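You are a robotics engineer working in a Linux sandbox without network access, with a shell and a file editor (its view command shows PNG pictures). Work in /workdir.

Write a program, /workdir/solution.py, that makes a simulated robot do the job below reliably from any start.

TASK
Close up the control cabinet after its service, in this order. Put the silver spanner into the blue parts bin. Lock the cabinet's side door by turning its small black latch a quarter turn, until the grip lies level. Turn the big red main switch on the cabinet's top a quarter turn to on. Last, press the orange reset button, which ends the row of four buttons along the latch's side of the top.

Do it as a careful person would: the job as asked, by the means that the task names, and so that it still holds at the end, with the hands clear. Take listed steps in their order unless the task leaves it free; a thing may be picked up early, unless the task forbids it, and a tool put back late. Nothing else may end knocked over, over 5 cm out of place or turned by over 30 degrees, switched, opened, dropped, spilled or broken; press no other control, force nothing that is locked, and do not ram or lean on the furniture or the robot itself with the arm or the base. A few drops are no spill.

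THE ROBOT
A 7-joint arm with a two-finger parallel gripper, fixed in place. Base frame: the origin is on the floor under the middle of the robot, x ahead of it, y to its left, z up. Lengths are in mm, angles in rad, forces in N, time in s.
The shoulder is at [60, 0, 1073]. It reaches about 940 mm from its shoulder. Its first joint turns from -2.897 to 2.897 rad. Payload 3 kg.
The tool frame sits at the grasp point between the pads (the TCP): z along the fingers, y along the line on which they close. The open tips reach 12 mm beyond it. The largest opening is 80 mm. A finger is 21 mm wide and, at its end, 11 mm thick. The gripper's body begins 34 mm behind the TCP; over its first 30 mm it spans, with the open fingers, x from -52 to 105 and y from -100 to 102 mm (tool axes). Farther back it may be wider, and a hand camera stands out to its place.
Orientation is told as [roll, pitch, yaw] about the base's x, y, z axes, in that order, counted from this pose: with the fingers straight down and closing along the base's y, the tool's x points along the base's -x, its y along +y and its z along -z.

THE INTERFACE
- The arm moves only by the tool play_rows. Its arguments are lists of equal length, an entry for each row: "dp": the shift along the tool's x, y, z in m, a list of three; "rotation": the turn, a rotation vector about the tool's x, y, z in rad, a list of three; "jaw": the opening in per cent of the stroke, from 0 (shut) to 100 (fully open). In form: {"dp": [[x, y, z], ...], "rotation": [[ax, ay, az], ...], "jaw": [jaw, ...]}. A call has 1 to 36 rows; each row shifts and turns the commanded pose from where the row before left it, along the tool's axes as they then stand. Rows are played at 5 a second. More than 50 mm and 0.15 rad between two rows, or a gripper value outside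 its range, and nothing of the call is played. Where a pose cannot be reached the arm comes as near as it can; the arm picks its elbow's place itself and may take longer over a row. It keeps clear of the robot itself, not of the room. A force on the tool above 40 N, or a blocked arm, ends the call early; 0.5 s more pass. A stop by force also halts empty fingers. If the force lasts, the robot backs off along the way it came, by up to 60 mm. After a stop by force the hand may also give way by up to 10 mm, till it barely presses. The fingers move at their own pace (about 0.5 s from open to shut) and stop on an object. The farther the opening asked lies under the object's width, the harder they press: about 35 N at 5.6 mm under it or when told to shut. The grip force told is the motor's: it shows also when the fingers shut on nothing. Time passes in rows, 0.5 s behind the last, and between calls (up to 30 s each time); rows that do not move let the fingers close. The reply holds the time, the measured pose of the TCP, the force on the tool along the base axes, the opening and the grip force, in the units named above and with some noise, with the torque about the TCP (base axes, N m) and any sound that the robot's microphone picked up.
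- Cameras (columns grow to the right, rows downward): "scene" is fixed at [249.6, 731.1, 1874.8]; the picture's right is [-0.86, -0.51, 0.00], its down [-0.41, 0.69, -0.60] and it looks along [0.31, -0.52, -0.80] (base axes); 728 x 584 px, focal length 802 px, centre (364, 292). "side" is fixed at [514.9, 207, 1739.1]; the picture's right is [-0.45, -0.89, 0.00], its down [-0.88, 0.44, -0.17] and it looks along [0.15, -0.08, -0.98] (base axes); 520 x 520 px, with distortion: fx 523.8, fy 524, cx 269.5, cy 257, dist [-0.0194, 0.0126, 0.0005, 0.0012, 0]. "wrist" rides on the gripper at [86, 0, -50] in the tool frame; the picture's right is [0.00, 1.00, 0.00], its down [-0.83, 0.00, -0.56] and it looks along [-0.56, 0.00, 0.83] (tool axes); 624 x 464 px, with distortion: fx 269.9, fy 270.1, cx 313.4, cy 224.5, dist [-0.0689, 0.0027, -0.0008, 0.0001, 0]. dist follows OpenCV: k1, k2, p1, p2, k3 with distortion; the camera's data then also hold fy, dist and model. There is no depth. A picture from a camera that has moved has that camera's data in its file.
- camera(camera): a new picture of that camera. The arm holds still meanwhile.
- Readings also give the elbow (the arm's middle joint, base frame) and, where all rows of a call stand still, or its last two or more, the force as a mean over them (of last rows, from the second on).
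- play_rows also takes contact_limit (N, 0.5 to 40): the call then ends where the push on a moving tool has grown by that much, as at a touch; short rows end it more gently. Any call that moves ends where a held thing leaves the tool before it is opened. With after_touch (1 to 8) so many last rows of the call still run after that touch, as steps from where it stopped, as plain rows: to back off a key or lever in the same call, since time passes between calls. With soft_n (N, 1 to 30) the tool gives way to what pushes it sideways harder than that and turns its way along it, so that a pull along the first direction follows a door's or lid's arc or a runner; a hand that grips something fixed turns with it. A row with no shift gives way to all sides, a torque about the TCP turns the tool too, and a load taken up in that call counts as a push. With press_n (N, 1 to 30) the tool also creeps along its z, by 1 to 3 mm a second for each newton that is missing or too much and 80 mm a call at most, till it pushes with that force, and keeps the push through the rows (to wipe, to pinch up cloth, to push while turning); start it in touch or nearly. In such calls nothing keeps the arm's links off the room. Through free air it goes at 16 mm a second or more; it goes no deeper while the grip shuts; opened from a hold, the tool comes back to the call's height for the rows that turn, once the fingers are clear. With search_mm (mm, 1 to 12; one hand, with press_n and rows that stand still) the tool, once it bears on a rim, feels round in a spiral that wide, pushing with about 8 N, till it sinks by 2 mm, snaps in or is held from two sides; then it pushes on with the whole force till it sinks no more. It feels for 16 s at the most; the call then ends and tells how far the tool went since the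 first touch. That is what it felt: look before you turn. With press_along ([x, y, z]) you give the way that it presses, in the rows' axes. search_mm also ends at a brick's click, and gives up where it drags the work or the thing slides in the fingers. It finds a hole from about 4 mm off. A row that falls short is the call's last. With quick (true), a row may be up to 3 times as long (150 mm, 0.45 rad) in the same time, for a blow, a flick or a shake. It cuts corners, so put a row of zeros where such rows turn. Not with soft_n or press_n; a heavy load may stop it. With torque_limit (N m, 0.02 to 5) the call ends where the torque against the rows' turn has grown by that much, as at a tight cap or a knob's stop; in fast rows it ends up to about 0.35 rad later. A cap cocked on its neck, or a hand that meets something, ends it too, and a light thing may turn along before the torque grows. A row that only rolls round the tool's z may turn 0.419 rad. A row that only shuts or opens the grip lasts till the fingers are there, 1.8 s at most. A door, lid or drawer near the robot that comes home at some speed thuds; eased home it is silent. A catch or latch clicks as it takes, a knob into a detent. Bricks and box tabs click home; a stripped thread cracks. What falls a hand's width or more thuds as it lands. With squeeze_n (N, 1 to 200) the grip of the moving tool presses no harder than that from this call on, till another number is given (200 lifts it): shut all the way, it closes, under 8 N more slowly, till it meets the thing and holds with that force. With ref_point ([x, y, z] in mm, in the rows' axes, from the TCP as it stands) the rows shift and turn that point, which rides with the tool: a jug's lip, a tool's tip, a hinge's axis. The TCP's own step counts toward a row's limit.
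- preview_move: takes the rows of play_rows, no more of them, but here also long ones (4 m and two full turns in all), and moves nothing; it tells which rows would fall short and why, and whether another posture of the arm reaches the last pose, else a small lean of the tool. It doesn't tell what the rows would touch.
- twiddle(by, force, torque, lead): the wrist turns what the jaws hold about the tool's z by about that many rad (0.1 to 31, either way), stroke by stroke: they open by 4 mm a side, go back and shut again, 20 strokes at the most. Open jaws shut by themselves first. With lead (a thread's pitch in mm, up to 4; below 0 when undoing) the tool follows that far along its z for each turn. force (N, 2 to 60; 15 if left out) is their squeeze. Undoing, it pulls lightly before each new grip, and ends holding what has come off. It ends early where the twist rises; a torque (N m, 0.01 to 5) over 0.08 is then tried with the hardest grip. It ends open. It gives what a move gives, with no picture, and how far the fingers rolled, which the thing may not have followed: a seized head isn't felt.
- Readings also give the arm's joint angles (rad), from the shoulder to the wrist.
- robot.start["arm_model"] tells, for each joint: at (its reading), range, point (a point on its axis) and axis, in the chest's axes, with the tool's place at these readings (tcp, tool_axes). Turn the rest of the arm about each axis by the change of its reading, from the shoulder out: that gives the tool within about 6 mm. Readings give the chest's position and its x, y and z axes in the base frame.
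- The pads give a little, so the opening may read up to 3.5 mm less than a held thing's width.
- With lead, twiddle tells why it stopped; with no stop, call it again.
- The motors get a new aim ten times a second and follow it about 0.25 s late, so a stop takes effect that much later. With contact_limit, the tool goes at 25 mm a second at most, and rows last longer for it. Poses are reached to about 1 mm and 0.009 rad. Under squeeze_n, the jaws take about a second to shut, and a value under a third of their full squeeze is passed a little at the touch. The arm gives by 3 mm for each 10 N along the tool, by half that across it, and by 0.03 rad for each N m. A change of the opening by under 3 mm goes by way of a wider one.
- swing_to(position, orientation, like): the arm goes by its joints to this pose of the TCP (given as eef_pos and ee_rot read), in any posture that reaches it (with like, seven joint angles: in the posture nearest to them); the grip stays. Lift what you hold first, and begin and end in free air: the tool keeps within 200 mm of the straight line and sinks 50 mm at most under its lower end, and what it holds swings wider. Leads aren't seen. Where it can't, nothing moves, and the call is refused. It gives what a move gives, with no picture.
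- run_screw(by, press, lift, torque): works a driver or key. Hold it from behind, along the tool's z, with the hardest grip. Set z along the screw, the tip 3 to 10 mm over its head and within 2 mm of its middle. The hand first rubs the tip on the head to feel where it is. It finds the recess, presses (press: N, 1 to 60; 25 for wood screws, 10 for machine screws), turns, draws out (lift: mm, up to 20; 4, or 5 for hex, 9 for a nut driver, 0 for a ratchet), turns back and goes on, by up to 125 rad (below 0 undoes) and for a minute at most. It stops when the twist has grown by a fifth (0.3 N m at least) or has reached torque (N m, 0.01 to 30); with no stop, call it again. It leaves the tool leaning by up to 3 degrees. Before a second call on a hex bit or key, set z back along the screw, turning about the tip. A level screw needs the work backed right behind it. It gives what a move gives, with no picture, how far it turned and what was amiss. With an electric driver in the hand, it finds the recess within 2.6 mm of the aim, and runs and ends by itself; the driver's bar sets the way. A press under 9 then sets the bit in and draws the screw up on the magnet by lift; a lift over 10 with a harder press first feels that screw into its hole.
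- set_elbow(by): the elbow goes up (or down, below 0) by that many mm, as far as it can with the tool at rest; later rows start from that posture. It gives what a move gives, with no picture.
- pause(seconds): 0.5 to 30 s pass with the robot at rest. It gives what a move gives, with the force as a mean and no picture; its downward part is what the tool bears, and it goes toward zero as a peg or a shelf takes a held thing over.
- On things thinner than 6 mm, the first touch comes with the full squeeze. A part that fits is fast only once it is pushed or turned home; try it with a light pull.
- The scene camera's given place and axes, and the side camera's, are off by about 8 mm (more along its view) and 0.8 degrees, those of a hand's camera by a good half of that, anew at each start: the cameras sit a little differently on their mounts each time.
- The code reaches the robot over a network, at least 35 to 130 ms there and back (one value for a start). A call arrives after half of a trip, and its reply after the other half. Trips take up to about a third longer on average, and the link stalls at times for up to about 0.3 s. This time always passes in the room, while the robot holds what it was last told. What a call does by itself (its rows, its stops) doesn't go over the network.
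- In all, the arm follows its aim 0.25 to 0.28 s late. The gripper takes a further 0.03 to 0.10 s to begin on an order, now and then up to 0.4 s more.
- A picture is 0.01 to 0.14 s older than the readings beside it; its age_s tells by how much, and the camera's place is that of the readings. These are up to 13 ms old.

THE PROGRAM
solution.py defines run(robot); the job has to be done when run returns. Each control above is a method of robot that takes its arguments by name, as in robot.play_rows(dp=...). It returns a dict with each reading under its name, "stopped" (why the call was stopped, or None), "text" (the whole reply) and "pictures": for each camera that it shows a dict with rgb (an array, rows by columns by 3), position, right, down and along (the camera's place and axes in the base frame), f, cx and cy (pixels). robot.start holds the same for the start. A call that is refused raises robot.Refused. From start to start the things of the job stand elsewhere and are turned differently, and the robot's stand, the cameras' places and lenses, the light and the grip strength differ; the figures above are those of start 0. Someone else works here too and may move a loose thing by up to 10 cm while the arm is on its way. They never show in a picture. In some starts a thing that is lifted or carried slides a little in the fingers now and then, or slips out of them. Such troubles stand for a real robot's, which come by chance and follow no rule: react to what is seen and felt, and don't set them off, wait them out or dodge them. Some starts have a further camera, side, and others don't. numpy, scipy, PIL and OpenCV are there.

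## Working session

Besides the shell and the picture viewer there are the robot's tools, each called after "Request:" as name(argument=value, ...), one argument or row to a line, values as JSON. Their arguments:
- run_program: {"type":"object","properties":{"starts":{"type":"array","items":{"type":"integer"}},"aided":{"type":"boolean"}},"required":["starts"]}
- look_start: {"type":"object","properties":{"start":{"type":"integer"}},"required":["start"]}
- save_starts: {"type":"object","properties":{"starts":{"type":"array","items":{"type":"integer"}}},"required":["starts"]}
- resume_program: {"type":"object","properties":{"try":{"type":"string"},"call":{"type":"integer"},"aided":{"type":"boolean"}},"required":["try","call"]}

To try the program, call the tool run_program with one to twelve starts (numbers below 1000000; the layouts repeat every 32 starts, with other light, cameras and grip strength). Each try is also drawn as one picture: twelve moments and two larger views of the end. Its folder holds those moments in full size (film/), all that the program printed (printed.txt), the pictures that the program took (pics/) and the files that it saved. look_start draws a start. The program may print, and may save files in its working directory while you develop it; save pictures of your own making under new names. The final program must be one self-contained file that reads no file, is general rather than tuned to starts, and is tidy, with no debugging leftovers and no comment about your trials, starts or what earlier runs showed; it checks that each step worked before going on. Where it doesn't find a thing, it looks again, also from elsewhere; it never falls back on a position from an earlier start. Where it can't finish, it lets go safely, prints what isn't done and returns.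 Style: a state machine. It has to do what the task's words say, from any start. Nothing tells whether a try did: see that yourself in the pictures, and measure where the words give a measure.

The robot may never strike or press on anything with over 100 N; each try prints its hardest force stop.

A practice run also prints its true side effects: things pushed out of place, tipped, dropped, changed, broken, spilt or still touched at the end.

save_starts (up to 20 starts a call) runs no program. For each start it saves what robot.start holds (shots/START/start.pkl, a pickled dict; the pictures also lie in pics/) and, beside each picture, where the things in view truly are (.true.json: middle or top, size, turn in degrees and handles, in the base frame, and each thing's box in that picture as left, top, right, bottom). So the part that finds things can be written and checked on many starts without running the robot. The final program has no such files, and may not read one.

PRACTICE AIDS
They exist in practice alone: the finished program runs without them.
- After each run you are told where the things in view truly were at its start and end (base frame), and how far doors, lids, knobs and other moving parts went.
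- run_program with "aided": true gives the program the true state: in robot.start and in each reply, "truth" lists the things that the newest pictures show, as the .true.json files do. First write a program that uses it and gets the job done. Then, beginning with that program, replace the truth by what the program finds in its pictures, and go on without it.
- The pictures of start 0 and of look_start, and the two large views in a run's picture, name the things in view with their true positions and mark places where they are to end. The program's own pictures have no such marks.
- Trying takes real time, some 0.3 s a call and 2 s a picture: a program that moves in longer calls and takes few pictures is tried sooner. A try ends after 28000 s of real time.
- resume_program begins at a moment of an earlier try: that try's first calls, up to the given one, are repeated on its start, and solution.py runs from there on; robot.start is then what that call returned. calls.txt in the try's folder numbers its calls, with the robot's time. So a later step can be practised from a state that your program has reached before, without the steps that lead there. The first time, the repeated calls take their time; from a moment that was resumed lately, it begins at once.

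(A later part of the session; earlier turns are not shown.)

```bash
cd /workdir && cat src/a_head.py src/b_arm.py
```

```text
"""Close up the control cabinet: stow the spanner, lock the door, switch on, press reset.

Lengths are in mm and poses are 4 x 4 matrices. Once the cabinet is found, all work is
done in the cabinet frame: origin on the top under the main switch, x across the top away
from the latch's door, y along the rows of buttons toward the free end of the top, z up.
"""
import contextlib
import functools
import itertools
import warnings
from collections import Counter, namedtuple
from enum import Enum, auto

import cv2
import numpy as np
from scipy.optimize import least_squares
from scipy.spatial.transform import Rotation

# ---------------------------------------------------------------- shapes of the things

BUTTONS = [(colour, side * 95, y) for side in (-1, 1)
           for colour, y in (("red", 8), ("yellow", 58), ("green", 108))]
BUTTON_HEIGHT, BUTTON_RADIUS = 9.5, 14
LABELS = [(0, -53.9, 36.1, 7)] + [(side * 59.1, y, 19.05, 13.5)  # centre x, y and half sizes
                                  for side in (-1, 1) for y in (-35.9, 8.2, 58.3, 108.4)]
RESET_BUTTON = (-95, -36, 16)
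TOP_X, TOP_Y = (-128, 141), (-76, 547)
BIN_RIM, BIN_FOOT = (75, 117.5), (70, 112)  # half sizes
BIN_HEIGHT, BIN_LIP = 125, 71
SPANNER_RING, SPANNER_HEAD = (-76, 10.5), (72, 14)  # place along the spanner, and half its width there
SPANNER_SHANK = [(-67, 6), (0, 6.4), (35, 7.3), (60, 9.3)]
SPANNER_LENGTH, SPANNER_THICKNESS, SPANNER_BALANCE = 174, 6, 3


class Unfinished(Exception):
    """The job cannot be carried on; the message says why."""


# ---------------------------------------------------------------- geometry

def shift(x=0.0, y=0.0, z=0.0):
    pose = np.eye(4)
    pose[:3, 3] = x, y, z
    return pose


def spin(vector):
    pose = np.eye(4)
    pose[:3, :3] = Rotation.from_rotvec(vector).as_matrix()
    return pose


def turn(axis, degrees):
    return spin(np.eye(3)["xyz".index(axis)] * np.radians(degrees))


def flat(x, y, yaw):
    """A place on the top, turned by yaw degrees."""
    return shift(x, y) @ turn("z", yaw)


def tilted(places):
    """Poses for rows of x, y, z, yaw, the upward tilt of the x axis and the roll about it (degrees)."""
    poses = np.tile(np.eye(4), (len(places), 1, 1))
    poses[:, :3, 3] = places[:, :3]
    poses[:, :3, :3] = Rotation.from_euler("ZYX", places[:, 3:] * [1, -1, 1], degrees=True).as_matrix()
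    return poses


FINGERS_DOWN = np.diag([-1.0, 1.0, -1.0, 1.0])


def hand_pose(x, y, z, yaw, lean=0):
    """Fingers down and leaning toward yaw, with the hand camera behind them."""
    return shift(x, y, z) @ turn("z", yaw) @ turn("y", -lean) @ FINGERS_DOWN


def heading(poses):
    """The yaw (rad) that is left of a hand's pose when it is tipped back to fingers down."""
    return np.arctan2(-poses[..., 1, 0] - poses[..., 0, 1], poses[..., 1, 1] - poses[..., 0, 0])


def apply(pose, points):
    return np.asarray(points, float) @ pose[:3, :3].T + pose[:3, 3]


def difference(a, b):
    """Shift (outer axes) and rotation vector (axes of a) that lead from pose a to pose b."""
    return b[:3, 3] - a[:3, 3], Rotation.from_matrix(a[:3, :3].T @ b[:3, :3]).as_rotvec()


def distance(a, b):
    return np.linalg.norm(a[..., :3, 3] - b[..., :3, 3], axis=-1)


def between(a, b, step, angle):
    """Evenly spaced poses after a, up to and including b."""
    move, rotation = difference(a, b)
    count = int(max(1, np.ceil(np.linalg.norm(move) / step), np.ceil(np.linalg.norm(rotation) / angle)))
    return [shift(*move * k / count) @ a @ spin(rotation * k / count) for k in range(1, count + 1)]


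def corners(half_x, half_y, z=0.0):
    return np.array([(half_x, half_y, z), (-half_x, half_y, z), (-half_x, -half_y, z), (half_x, -half_y, z)])


def on_top(points, inset):
    return ((points[..., 0] > TOP_X[0] + inset) & (points[..., 0] < TOP_X[1] - inset)
            & (points[..., 1] > TOP_Y[0] + inset) & (points[..., 1] < TOP_Y[1] - inset))


def grid(*axes):
    return np.stack(np.meshgrid(*axes, indexing="ij"), -1)


def offsets(step, longest):
    """Level shifts, the shortest first."""
    table = step * grid(*[np.arange(-(longest // step), longest // step + 1)] * 2, [0]).reshape(-1, 3)
    length = np.linalg.norm(table, axis=1)
    return table[length.argsort()][np.sort(length) <= longest]


# ---------------------------------------------------------------- the arm

WRIST_BEHIND_TCP, WRIST_OFFSET, STRETCH = 207, 88, 708


class Kinematics:
    """The arm's model, for many sets of joint angles at once (base frame)."""

    def __init__(self, start):
        model, chest = start["arm_model"], np.array(start["chest position"])
        self.rest, self.limits = np.array(model["at"]), np.array(model["range"])
        self.points, self.axes = np.array(model["point"]) + chest, np.array(model["axis"])
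        self.axes /= np.linalg.norm(self.axes, axis=1)[:, None]
        self.tool = shift(*np.array(model["tcp"]) + chest)
        self.tool[:3, :3] = np.transpose(model["tool_axes"])
        self.shoulder = self.points[1]

    def forward(self, joints):
        """The tool's poses, and a point on each joint's axis with its direction."""
        pose, points, axes = np.tile(np.eye(4), (len(joints), 1, 1)), [], []
        for i, (point, axis) in enumerate(zip(self.points, self.axes)):
            points.append(pose[:, :3, :3] @ point + pose[:, :3, 3])
            axes.append(pose[:, :3, :3] @ axis)
            angle, cross = (joints[:, i] - self.rest[i])[:, None, None], np.cross(np.eye(3), axis)
            pose[:, :3, :3] = pose[:, :3, :3] @ (
                np.eye(3) + np.sin(angle) * cross + (1 - np.cos(angle)) * (cross @ cross))
            pose[:, :3, 3] = points[-1] - pose[:, :3, :3] @ point
        return pose @ self.tool, np.stack(points, 1), np.stack(axes, 1)

    def inverse(self, goals, seeds, rounds=40):
        """Joint angles for the goals, and whether they reach them with room at the joints' ends."""
        joints = np.array(seeds, float)
        low, high = self.limits[:, 0] + 0.2, self.limits[:, 1] - 0.2
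        low[3] = 0.75
        for _ in range(rounds):
            pose, points, axes = self.forward(joints)
            twist = Rotation.from_matrix(goals[..., :3, :3] @ pose[:, :3, :3].transpose(0, 2, 1))
            error = np.hstack([(goals[..., :3, 3] - pose[:, :3, 3]) / 300, twist.as_rotvec()])
            jacobian = np.concatenate([np.cross(axes, pose[:, None, :3, 3] - points) / 300, axes], 2)
            damping = np.eye(6) * (1e-4 + 0.05 * (error ** 2).sum(1))[:, None, None]
            change = jacobian @ np.linalg.solve(jacobian.transpose(0, 2, 1) @ jacobian + damping, error[..., None])
            joints = joints + change[..., 0]
            inside = ((joints > low) & (joints < high)).all(1)
            joints = np.clip(joints, low, high)
        return joints, inside & (np.linalg.norm(error, axis=1) < 0.003)

    def wrist(self, goals):
        return goals[:, :3, 3] - WRIST_BEHIND_TCP * goals[:, :3, 2] - self.shoulder

    def within_reach(self, goals):
        wrist = self.wrist(goals)
        along = (wrist * goals[:, :3, 2]).sum(1)
        across = np.linalg.norm(np.cross(wrist, goals[:, :3, 2]), axis=1)
        return np.hypot(along, across - WRIST_OFFSET) < STRETCH

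    def roll(self, goals):
        """About where the last joint stands for goals with the fingers more or less down."""
        wrist, middle = self.wrist(goals), self.limits[6].mean()
        return (np.arctan2(wrist[:, 1], wrist[:, 0]) - heading(goals) - middle + np.pi) % (2 * np.pi) - np.pi + middle

    def overhand(self, goals):
        """Elbow-up postures for such goals."""
        wrist = self.wrist(goals)
        seeds = np.tile([0, 0.5, 0, 1.7, 0, 0.8, 0], (len(goals), 1))
        seeds[:, 0], seeds[:, 6] = np.arctan2(wrist[:, 1], wrist[:, 0]), self.roll(goals)
        return self.inverse(goals, seeds, 25)

    def beside(self, goal):
        """An elbow-up posture for a goal with the fingers about level and pointing to the arm's right, or None."""
        wrist = self.wrist(goal[None])[0]
        joints, reached = self.inverse(goal[None], [[np.arctan2(wrist[1], wrist[0]), 0.4, 0.1, 2.2, -1.5, 1.6, 1.1]])
        return joints[0] if reached[0] else None

    def balls(self, joints):
        """Centres and radii of balls that cover the forearm and the wrist."""
        pose, points, axes = self.forward(joints)
        wrist, along, side = points[:, 4], axes[:, 4], axes[:, 5]
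        balls = [(wrist + side * s - along * a, r) for s, a, r in (
            (0, 0, 52), (40, 0, 52), (75, 0, 52), (80, 60, 42), (75, 120, 40), (45, 180, 45), (0, 260, 60))]
        balls += [(pose[:, :3, 3] - pose[:, :3, 2] * back, 45) for back in (160, 207, 245)]
        return np.stack([centre for centre, _ in balls], 1), np.array([r for _, r in balls])


def measured_pose(reading):
    pose = shift(*reading["eef_pos"])
    pose[:3, :3] = Rotation.from_euler("xyz", reading["ee_rot"]).as_matrix()
    return pose @ FINGERS_DOWN


class Arm:
    """Moves the tool through poses given in the working frame."""

    def __init__(self, robot):
        self.robot, self.reading = robot, robot.start
        self.model = Kinematics(robot.start)
        self.frame = np.eye(4)
        self.commanded = measured_pose(robot.start)
        self.jaw = 80
        self.clicks = 0

    @property
    def pose(self):
        return np.linalg.inv(self.frame) @ self.commanded

    @property
    def opening(self):
        return self.reading["opening"]

    def note(self, reading, goal=None):
        """Takes in a reply, and tells whether the move ran to its end."""
        self.reading = reading
        self.clicks += any(line.startswith("heard") and "click" in line for line in reading["text"].split("\n"))
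        arrived = not reading["stopped"] and "out of reach" not in reading["text"]
        self.commanded = measured_pose(reading)
        if arrived and goal is not None:
            # Under load the arm gives, and the next rows still start from where it was sent.
            if distance(self.frame @ goal, self.commanded) < 2 or np.linalg.norm(reading["ft_force"]) > 3:
                self.commanded = self.frame @ goal
        return arrived

    def rows(self, poses):
        steps = [np.linalg.inv(a) @ b for a, b in zip([self.pose] + poses, poses)]
        return {"dp": [(step[:3, 3] / 1000).tolist() for step in steps],
                "rotation": [Rotation.from_matrix(step[:3, :3]).as_rotvec().tolist() for step in steps],
                "jaw": [self.jaw / 0.8] * len(steps)}

    def follow(self, poses, **options):
        """Plays the poses as rows and comes to rest. False if the arm was stopped or fell short."""
        poses = list(poses) + [poses[-1]]
        for i in range(0, len(poses), 36):
            part = poses[i:i + 36]
            reply = self.robot.play_rows(**self.rows(part), **options)
            if not self.note(reply, None if "press_n" in options else part[-1]):
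                return False
        return True

    def move(self, goal, step=35, angle=0.12, **options):
        """A straight move, corrected once if it ends beside the goal."""
        arrived = self.follow(between(self.pose, goal, step, angle), **options)
        if arrived and "press_n" not in options and distance(self.pose, goal) > 1:
            return self.follow([goal], **options)
        return arrived

    def grip(self, opening, **options):
        """Sets the fingers and waits till they are there or have stopped on something."""
        self.jaw = opening
        for count in range(4):
            before = self.opening
            self.move(self.pose, **options)
            if abs(self.opening - opening) < 1.5 or (count and abs(self.opening - before) < 0.7):
                return

    def carry(self, goal, lateness):
        """A straight way to the goal, turning round the side that the last joint allows.

        The greater the lateness, the later on the way the hand tips over."""
        start = self.pose
        yaw = heading(goal) - heading(start)
        roll_a, roll_b = self.model.roll(self.frame @ np.array([start, goal]))
        yaw += 2 * np.pi * np.round((roll_a - roll_b - yaw) / (2 * np.pi))
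        move, tip = difference(start, goal @ spin([0, 0, yaw]))
        parts = np.linspace(0, 1, int(2 + max(np.linalg.norm(move) / 20, (np.linalg.norm(tip) + abs(yaw)) / 0.11)))
        return np.array([shift(*move * part) @ start @ spin(tip * part ** lateness) @ spin([0, 0, -yaw * part])
                         for part in parts])

    def posture(self, goal):
        """An elbow-up posture for the goal, or None."""
        joints, reached = self.model.overhand(self.frame @ goal[None])
        return joints[0] if reached[0] else None

    def swing(self, goal, joints):
        """Goes by the joints to the goal, in the given posture."""
        pose = self.frame @ goal @ FINGERS_DOWN
        with warnings.catch_warnings():
            warnings.simplefilter("ignore")
            angles = Rotation.from_matrix(pose[:3, :3]).as_euler("xyz")
        try:
            reply = self.robot.swing_to(position=pose[:3, 3].tolist(), orientation=angles.tolist(),
                                        like=joints.tolist())
        except self.robot.Refused:
            return False
        return self.note(reply, goal) and self.move(goal)
```

```bash
cd /workdir && cat src/f_job.py
```

```text
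# ---------------------------------------------------------------- the job

class State(Enum):
    FIND_CABINET = auto()
    CALIBRATE = auto()
    SURVEY = auto()
    INSPECT = auto()
    CHOOSE = auto()
    DRAG = auto()
    SLIDE_BIN = auto()
    GRASP = auto()
    PLUCK = auto()
    STOW = auto()
    CHECK_BIN = auto()
    RETURN_BIN = auto()
    REACH_LATCH = auto()
    TURN_LATCH = auto()
    REACH_SWITCH = auto()
    TURN_SWITCH = auto()
    PRESS_RESET = auto()
    DONE = auto()


MOST_TRIES = {State.SURVEY: 24, State.INSPECT: 16, State.CHOOSE: 20, State.DRAG: 8, State.GRASP: 10, State.STOW: 12,
              State.SLIDE_BIN: 6, State.CHECK_BIN: 16, State.RETURN_BIN: 5}
STEPS = ["put the spanner into the bin", "lock the door", "turn the main switch on", "press the reset button"]

# Hand poses (x, y, z, yaw, lean) from which the camera sees the panel, and the free end of the top.
PANEL_VIEWS = [(0, 20, 250, 100, 0), (-30, 40, 215, 45, -20), (-70, 100, 230, -10, 5)]
SURVEY_VIEWS = [(-10, 110, 220, 60, 20), (-110, 290, 310, 25, 15), (-10, 230, 350, 85, 10)]

LATCH_OPENING, DOOR_GAP = 48, shift(x=-28)
OVER_SWITCH, SWITCH_OPENING = SWITCH.face @ shift(z=-50), 48


class LatchPoses:
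    """Poses at the latch, with the fingers one over the other and the wrist leaning away from the robot's body."""

    def __init__(self, lean):
        self.orientation = turn("z", -lean) @ LATCH.face @ turn("z", 90)
        self.orientation[:3, 3] = 0
        self.pinching = shift(*apply(LATCH.face, (0, 0, 15 - tip_height(lean)))) @ self.orientation
        self.before = shift(y=10) @ DOOR_GAP @ self.on_wing(-25)
        self.above = raised(self.before, 240)

    def on_wing(self, angle):
        """The corner of the upper pad on the latch's upper wing, when that stands at this angle."""
        point = apply(LATCH.face @ turn("z", angle), (16, -LATCH_HALF_WIDTH, 7))
        return shift(*point) @ self.orientation @ shift(-10.5, LATCH_OPENING / 2, -12)


class Job:
    """The state machine. Each state is handled by the method of its name, which returns the next state."""

    def __init__(self, robot):
        self.robot, self.arm = robot, Arm(robot)
        self.tries, self.steps_done = Counter(), 0
        self.mount = np.zeros(6)
        self.views = []
        self.bin = self.spanner = self.propped = self.plan = self.held = self.latch = None
        self.leads, self.fell = [], False
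        self.bin_slid = np.zeros(3)
        self.failed_looks, self.failed_poses = 0, []

    def run(self):
        state = State.FIND_CABINET
        try:
            while state is not State.DONE:
                self.tries[state] += 1
                if self.tries[state] > MOST_TRIES.get(state, 4):
                    raise Unfinished(f"{state.name} keeps failing")
                print(state.name)
                state = getattr(self, state.name.lower())()
            print("The cabinet is closed up.")
        except (Unfinished, self.robot.Refused, ValueError, cv2.error) as reason:
            print(f"Stopped: {reason}. Not done: {'; '.join(STEPS[self.steps_done:])}.")
            self.let_go()

    def let_go(self):
        """Lays a held spanner back where it was picked up, and lifts the hand clear."""
        with contextlib.suppress(self.robot.Refused):
            if self.holding():
                self.travel(self.plan.pose)
                self.arm.move(shift(z=2) @ self.plan.pose, contact_limit=4)
            self.arm.grip(GRASP_OPENING)
            if self.tries[State.CALIBRATE] and self.arm.pose[2, 3] > 0:
                self.rise()

    # ---- moving and looking

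    def holding(self):
        return self.held is not None and self.arm.opening > 2.5

    def rise(self, height=SAFE_HEIGHT):
        pose = self.arm.pose
        return pose[2, 3] > height - 5 or self.arm.move(raised(pose, height), step=25)

    def travel(self, goal):
        """Goes to a pose high over the top: by the joints when empty, along a straight way when holding."""
        if self.holding():
            way = self.carrying_way(goal)
            legs = zip([self.arm.pose, *way], way)
            return self.arm.follow([pose for a, b in legs for pose in between(a, b, 25, 0.14)])
        joints = self.arm.posture(goal)
        return joints is not None and self.rise() and self.arm.swing(goal, joints)

    def carrying_way(self, goal):
        """Poses that keep the held spanner higher than the bin, and level for as long as the arm's reach allows."""
        points = np.concatenate([apply(self.held, SPANNER_POINTS), HAND_POINTS])
        for lateness in (6, 3, 2, 1, 0.7):
            way = self.arm.carry(goal, lateness)
            way[:, 2, 3] = np.maximum(way[:, 2, 3], BIN_HEIGHT + 30 - (way[:, 2, :3] @ points.T).min(1))
            if self.arm.model.overhand(self.arm.frame @ way)[1].all():
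                break
        return way

    def toward_robot(self, point):
        way = (apply(np.linalg.inv(self.arm.frame), self.arm.model.shoulder) - point) * [1, 1, 0]
        return way / np.linalg.norm(way)

    def look(self):
        view = View(self.robot.camera(camera="wrist")["pictures"]["wrist"])
        view.place(self.arm.frame, self.mount)
        if self.holding():
            view.cover(apply(self.arm.pose @ self.held, SPANNER_COVER))
        return view

    def look_from(self, pose, attempt=0):
        """A picture from that pose, or from as near to it as the arm gets; on later attempts from beside it."""
        pose = shift(30 * np.sin(2 * attempt), 30 * np.sin(4 * attempt), 15 * min(attempt, 2)) @ pose @ turn(
            "z", 15 * np.sin(2 * attempt))
        inward = self.toward_robot(pose[:3, 3])
        for pull in range(0, 400, 20):
            if self.arm.posture(shift(*inward * pull) @ pose) is not None:
                self.travel(shift(*inward * pull) @ pose)
                break
        return self.look()

    def look_round(self, poses, attempt=0):
        return [self.look_from(hand_pose(*pose), attempt) for pose in poses]

    def look_down_at(self, place, height):
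        point = place * [1, 1, 0]
        inward = self.toward_robot(point)
        facing = np.degrees(np.arctan2(inward[1], inward[0]))
        return self.look_from(hand_pose(*(point + 70 * inward)[:2], height, facing - 25, -25), self.failed_looks)

    def unmoved(self, spanner=True):
        """Whether a new picture agrees with where the things were last seen, as far as it shows them."""
        view = self.look()
        if bin_moved(view, self.bin):
            return False
        if spanner and self.spanner.outline is LYING_FLAT:
            sighting = find_spanner([view], self.bin, near=self.spanner.place)
            return sighting.share < 0.25 or sighting.fit > 0.4
        return True

    def come_down(self, pose, opening, spanner=True):
        """Brings the hand to just over the pose, and makes sure on the way that nothing has been moved."""
        self.arm.jaw = opening
        return (self.travel(raised(pose)) and self.unmoved(spanner)
                and self.arm.move(shift(z=60) @ pose, contact_limit=5) and self.unmoved(spanner)
                and self.arm.move(shift(z=7) @ pose, contact_limit=5))

    def touch(self, pose, higher):
        """Creeps down onto the surface that the pose lies on, which may be that much higher. False if not felt."""
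        self.arm.move(shift(z=-4) @ pose, step=1.2, contact_limit=3)
        return bool(self.arm.reading["stopped"]) and -3.5 < self.arm.pose[2, 3] - pose[2, 3] < higher

    def take(self, spanner):
        """Shuts the fingers on the spanner, which has that pose. Opens them again if they hold no such thing."""
        before = self.arm.jaw
        self.arm.grip(0, squeeze_n=20)
        if 2.5 < self.arm.opening < before - 10:
            self.held = np.linalg.inv(self.arm.pose) @ spanner
        else:
            self.arm.grip(before)
        return self.holding()

    # ---- states: finding things

    def find_cabinet(self):
        """Looks for the panel in the first pictures, then all round."""

        def pictures():
            if self.tries[State.FIND_CABINET] == 1:
                yield from (picture for _, picture in sorted(self.robot.start["pictures"].items(), reverse=True))
            x, y, z = self.robot.start["eef_pos"]
            for change in (0, 40, -40, -80, 80):
                bearing = np.degrees(np.arctan2(y, x)) + change
                self.arm.frame = np.eye(4)
                pose = turn("z", bearing) @ hand_pose(480, 0, z, 0, 10 * self.tries[State.FIND_CABINET] - 5)
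                if (joints := self.arm.posture(pose)) is not None and self.arm.swing(pose, joints):
                    for name in ("wrist", "scene"):
                        yield self.robot.camera(camera=name)["pictures"][name]

        for picture in pictures():
            if found := spot_cabinet(View(picture)):
                self.arm.frame = found[0]
                return State.CALIBRATE
        return State.FIND_CABINET

    def calibrate(self):
        """Measures the cabinet's pose from close by."""
        for pose in PANEL_VIEWS:
            self.views.append(self.look_from(hand_pose(*pose), self.tries[State.CALIBRATE] - 1))
            if len(self.views) == 1:
                found = spot_cabinet(self.views[0])
                self.arm.frame = self.arm.frame @ found[0] if found else self.arm.frame
        result = calibrate(self.views, self.arm.frame)
        if result is None:
            return State.CALIBRATE if any(map(spot_cabinet, self.views)) else State.FIND_CABINET
        self.arm.frame, self.mount = result
        self.views = self.views[-3:]
        return State.SURVEY

    def survey(self):
        """Finds the bin and the spanner afresh."""
        poses = SURVEY_VIEWS if len(self.views) >= len(PANEL_VIEWS) else PANEL_VIEWS[::2] + SURVEY_VIEWS
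        views = self.views + self.look_round(poses, self.failed_looks + len(self.failed_poses))
        self.views = []
        self.bin = find_bin(views)
        if self.bin is None:
            self.note_failed_look("the bin is not to be seen")
            return State.SURVEY
        self.propped = find_propped_spanner(views, self.bin) if self.tries[State.STOW] else None
        if self.propped is not None:
            return State.CHOOSE
        sighting = find_spanner(views, self.bin)
        if sighting.fit > 0.55 and sighting.share > 0.45:
            return self.spanner_seen(sighting)
        singles = sorted((find_spanner([view], self.bin) for view in views), key=lambda s: -s.fit * s.share)
        self.leads = [lead.place for lead in (sighting, *singles)]
        return State.INSPECT

    def inspect(self):
        """Looks straight down at the likeliest places. A fallen spanner may stand on its edge."""
        visited = []
        for lead in self.leads:
            if all(np.hypot(*(lead - place)[:2]) > 30 for place in visited):
                visited.append(lead)
                view = self.look_down_at(lead, SAFE_HEIGHT)
                for outline, inset in ((LYING_FLAT, -5), (ON_EDGE, 12)):
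                    sighting = find_spanner([view], self.bin, outline)
                    if sighting.fit > 0.6 and sighting.share > 0.5 and on_top(sighting.place, inset):
                        return self.spanner_seen(sighting)
        self.note_failed_look("the spanner is not to be seen")
        return State.CHECK_BIN

    def note_failed_look(self, reason):
        self.failed_looks += 1
        if self.failed_looks > 4:
            raise Unfinished(reason)

    def spanner_seen(self, sighting):
        """If the spanner lies where it lay before, the last approach is not to be repeated."""
        if self.spanner is not None and abs(sighting.place - self.spanner.place).max() < 8:
            self.failed_poses.append(self.plan.pose)
        else:
            self.failed_poses = []
        self.spanner = sighting
        return State.CHOOSE

    # ---- states: the spanner

    def choose(self):
        """Plans to grasp the spanner, or to make that possible first."""
        if self.propped is not None:
            plan = plan_for_propped(self.arm, self.bin, self.propped, self.failed_poses)
        else:
            patient = self.tries[State.DRAG] + self.tries[State.SLIDE_BIN] < 4
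            standards = [STEADY, MAKESHIFT] if patient else [MAKESHIFT]
            plan = plan_for(self.arm, self.bin, self.spanner.place, self.failed_poses, standards)
        if plan is None:
            self.spanner = None
            self.note_failed_look("the hand cannot get at the spanner or the bin")
            return State.SURVEY
        self.plan, self.views, self.failed_looks = plan, [], 0
        return plan.action

    def drag(self):
        """Slides the spanner under the shut finger tips to where there is room to grasp it."""
        pose, way = self.plan.pose, self.plan.shift
        higher = 6 if self.spanner.outline is LYING_FLAT else 22
        if self.come_down(shift(z=higher) @ pose, 0) and self.touch(pose, higher):
            self.arm.move(shift(*way) @ self.arm.pose, step=5, press_n=6, press_along=(-pose[2, :3]).tolist())
        self.rise()
        return State.SURVEY

    def slide(self, plan):
        """Slides the bin by its rim, raised a little so that its foot does not dig in."""
        arm, pose = self.arm, plan.pose
        if (self.come_down(shift(z=25) @ pose, WIDE_OPENING, spanner=False) and arm.move(pose, contact_limit=4)
                and self.unmoved(spanner=False)):
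            arm.grip(0, squeeze_n=15)
            if arm.opening > 1:
                before = arm.pose
                arm.move(shift(z=3) @ before)
                arm.move(shift(*plan.shift) @ arm.pose, step=8, contact_limit=10)
                slid = difference(before, arm.pose)[0] * [1, 1, 0]
                self.bin, self.bin_slid = self.bin + slid, self.bin_slid + slid
                arm.move(shift(*slid) @ before)
            arm.grip(WIDE_OPENING)
        self.rise()

    def slide_bin(self):
        self.slide(self.plan)
        return State.SURVEY

    def grasp(self):
        """Feels for the top on both sides of the shank, and grips it."""
        pose = self.plan.pose
        if self.come_down(pose, GRASP_OPENING) and self.touch(pose, 3.5) and self.unmoved():
            self.arm.move(shift(z=-0.3) @ self.arm.pose)
            if self.take(flat(*self.spanner.place)):
                return State.STOW
        self.rise()
        return State.SURVEY

    def pluck(self):
        """Grips a spanner that has come to rest on the bin's wall."""
        pose = self.plan.pose
        if (self.come_down(pose, WIDE_OPENING, spanner=False) and self.arm.move(pose, contact_limit=3)
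                and self.take(self.propped)):
            return State.STOW
        self.failed_poses.append(pose)
        self.rise()
        return State.SURVEY

    def stow(self):
        """Carries the spanner into the bin's mouth and lets go. If the bin has moved, finds it again first."""
        arm = self.arm
        releases = (planner.release(self.held, arm.pose)[0] for planner in planners(arm, self.bin, self.failed_poses))
        goal = next((pose for pose in releases if pose is not None), None)
        if goal is None:
            raise Unfinished("the bin is out of reach")
        if self.travel(shift(z=40) @ goal) and self.holding() and self.unmoved(spanner=False):
            arm.move(goal, contact_limit=4)
        if self.holding() and distance(arm.pose, goal) > 15:
            self.failed_poses.append(goal)
            place = find_bin(self.look_round(SURVEY_VIEWS[1:], self.tries[State.STOW] - 1))
            self.bin = self.bin if place is None else place
            return State.STOW
        self.fell = not self.holding()
        self.held = self.spanner = None
        arm.grip(WIDE_OPENING)
        return State.CHECK_BIN

    def check_bin(self):
        """Goes on only if the spanner is seen in the bin. After a fall, makes sure that it is not on the rim."""
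        self.views = [self.look_down_at(self.bin, 270)]
        place, fit, _ = fit_bin(self.views, self.bin)
        if fit < 0.5 or not spanner_in_bin(self.views[0], place):
            return State.SURVEY
        self.bin = place
        if self.fell:
            self.propped = find_propped_spanner(self.views + self.look_round(SURVEY_VIEWS), place)
            if self.propped is not None:
                return State.CHOOSE
        self.fell, self.steps_done = False, 1
        return State.RETURN_BIN

    def return_bin(self):
        """Slides the bin back if it had to make room. The other steps do not depend on it."""
        tries = self.tries[State.RETURN_BIN]
        if np.linalg.norm(self.bin_slid) < (15 if tries == 1 else 30) or not on_top(self.bin - self.bin_slid, 40):
            return State.REACH_LATCH
        plans = (planner.rim_grip(-self.bin_slid) for planner in planners(self.arm, self.bin, self.failed_poses))
        plan = next(filter(None, plans), None)
        if plan is None or tries == MOST_TRIES[State.RETURN_BIN]:
            print("Not done: slide the bin back to its place.")
            return State.REACH_LATCH
        self.failed_poses.append(plan.pose)
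        self.slide(plan)
        return State.CHECK_BIN

    # ---- states: the controls

    def reach_latch(self):
        """Brings the hand down beside the door, to face the latch."""
        arm = self.arm
        choices = [poses for poses in map(LatchPoses, (33, 25, 18, 10, 0))
                   if all(arm.model.beside(arm.frame @ pose) is not None for pose in (poses.before, poses.above))]
        self.latch = (choices + [LatchPoses(0)] * 4)[self.tries[State.REACH_LATCH] - 1]
        joints = arm.model.beside(arm.frame @ self.latch.above)
        if joints is None:
            raise Unfinished("the latch is out of reach")
        arm.jaw = LATCH_OPENING
        if self.travel(hand_pose(-100, 0, 300, 20)) and arm.swing(self.latch.above, joints):
            if arm.move(self.latch.before):
                return State.TURN_LATCH
            arm.move(self.latch.above)
        return State.REACH_LATCH

    def turn_latch(self):
        """Unless the grip is seen to lie level, walks its upper wing round with one finger and pinches it level."""
        arm, poses = self.arm, self.latch
        angle = read_grip(self.look(), LATCH)
        if angle is not None and abs(angle - 90) < 5:
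            self.steps_done = 2
            arm.move(poses.above)
            return State.REACH_SWITCH
        arc = [poses.on_wing(angle) for angle in range(-25, 71, 5)]
        if (arm.move(DOOR_GAP @ arc[0]) and arm.move(arc[0], contact_limit=6) and arm.follow(arc[1:], contact_limit=10)
                and arm.move(poses.pinching, contact_limit=6)):
            arm.grip(0, squeeze_n=15)
            arm.grip(LATCH_OPENING)
        arm.move(DOOR_GAP @ arm.pose)
        arm.move(poses.before)
        return State.TURN_LATCH

    def reach_switch(self):
        self.arm.jaw = SWITCH_OPENING
        arrived = self.travel(raised(OVER_SWITCH, 280)) and self.arm.move(OVER_SWITCH)
        return State.TURN_SWITCH if arrived else State.REACH_SWITCH

    def turn_switch(self):
        """Unless the handle is seen to stand at on, grips it and turns it there."""
        arm = self.arm
        angle = read_grip(self.look(), SWITCH)
        if angle is not None and abs(angle - 90) < 8:
            self.steps_done = 3
            return State.PRESS_RESET
        start, holding = turn("z", 0 if angle is None or angle < 8 else angle), SWITCH.face @ shift(z=3)
        if arm.move(OVER_SWITCH @ start) and arm.move(holding @ start, contact_limit=6):
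            arm.grip(0, squeeze_n=25)
            if 9 < arm.opening < 20:
                arm.move(holding @ turn("z", 91), angle=0.07, torque_limit=1.2)
            arm.grip(SWITCH_OPENING)
        arm.move(raised(arm.pose, OVER_SWITCH[2, 3]))
        return State.TURN_SWITCH

    def press_reset(self):
        """Presses the button home with the shut fingers, and goes on only if it was heard to click."""
        arm, clicks = self.arm, self.arm.clicks
        touching = shift(z=tip_height(0)) @ hand_pose(*RESET_BUTTON, 20)
        arm.jaw = 0
        if (self.travel(raised(touching)) and arm.move(shift(z=35) @ touching)
                and arm.move(shift(z=5) @ touching, contact_limit=4)):
            arm.move(shift(z=-6.5) @ touching, step=0.8)
        self.rise()
        if arm.clicks == clicks:
            return State.PRESS_RESET
        self.steps_done = 4
        return State.DONE


def run(robot):
    Job(robot).run()
```

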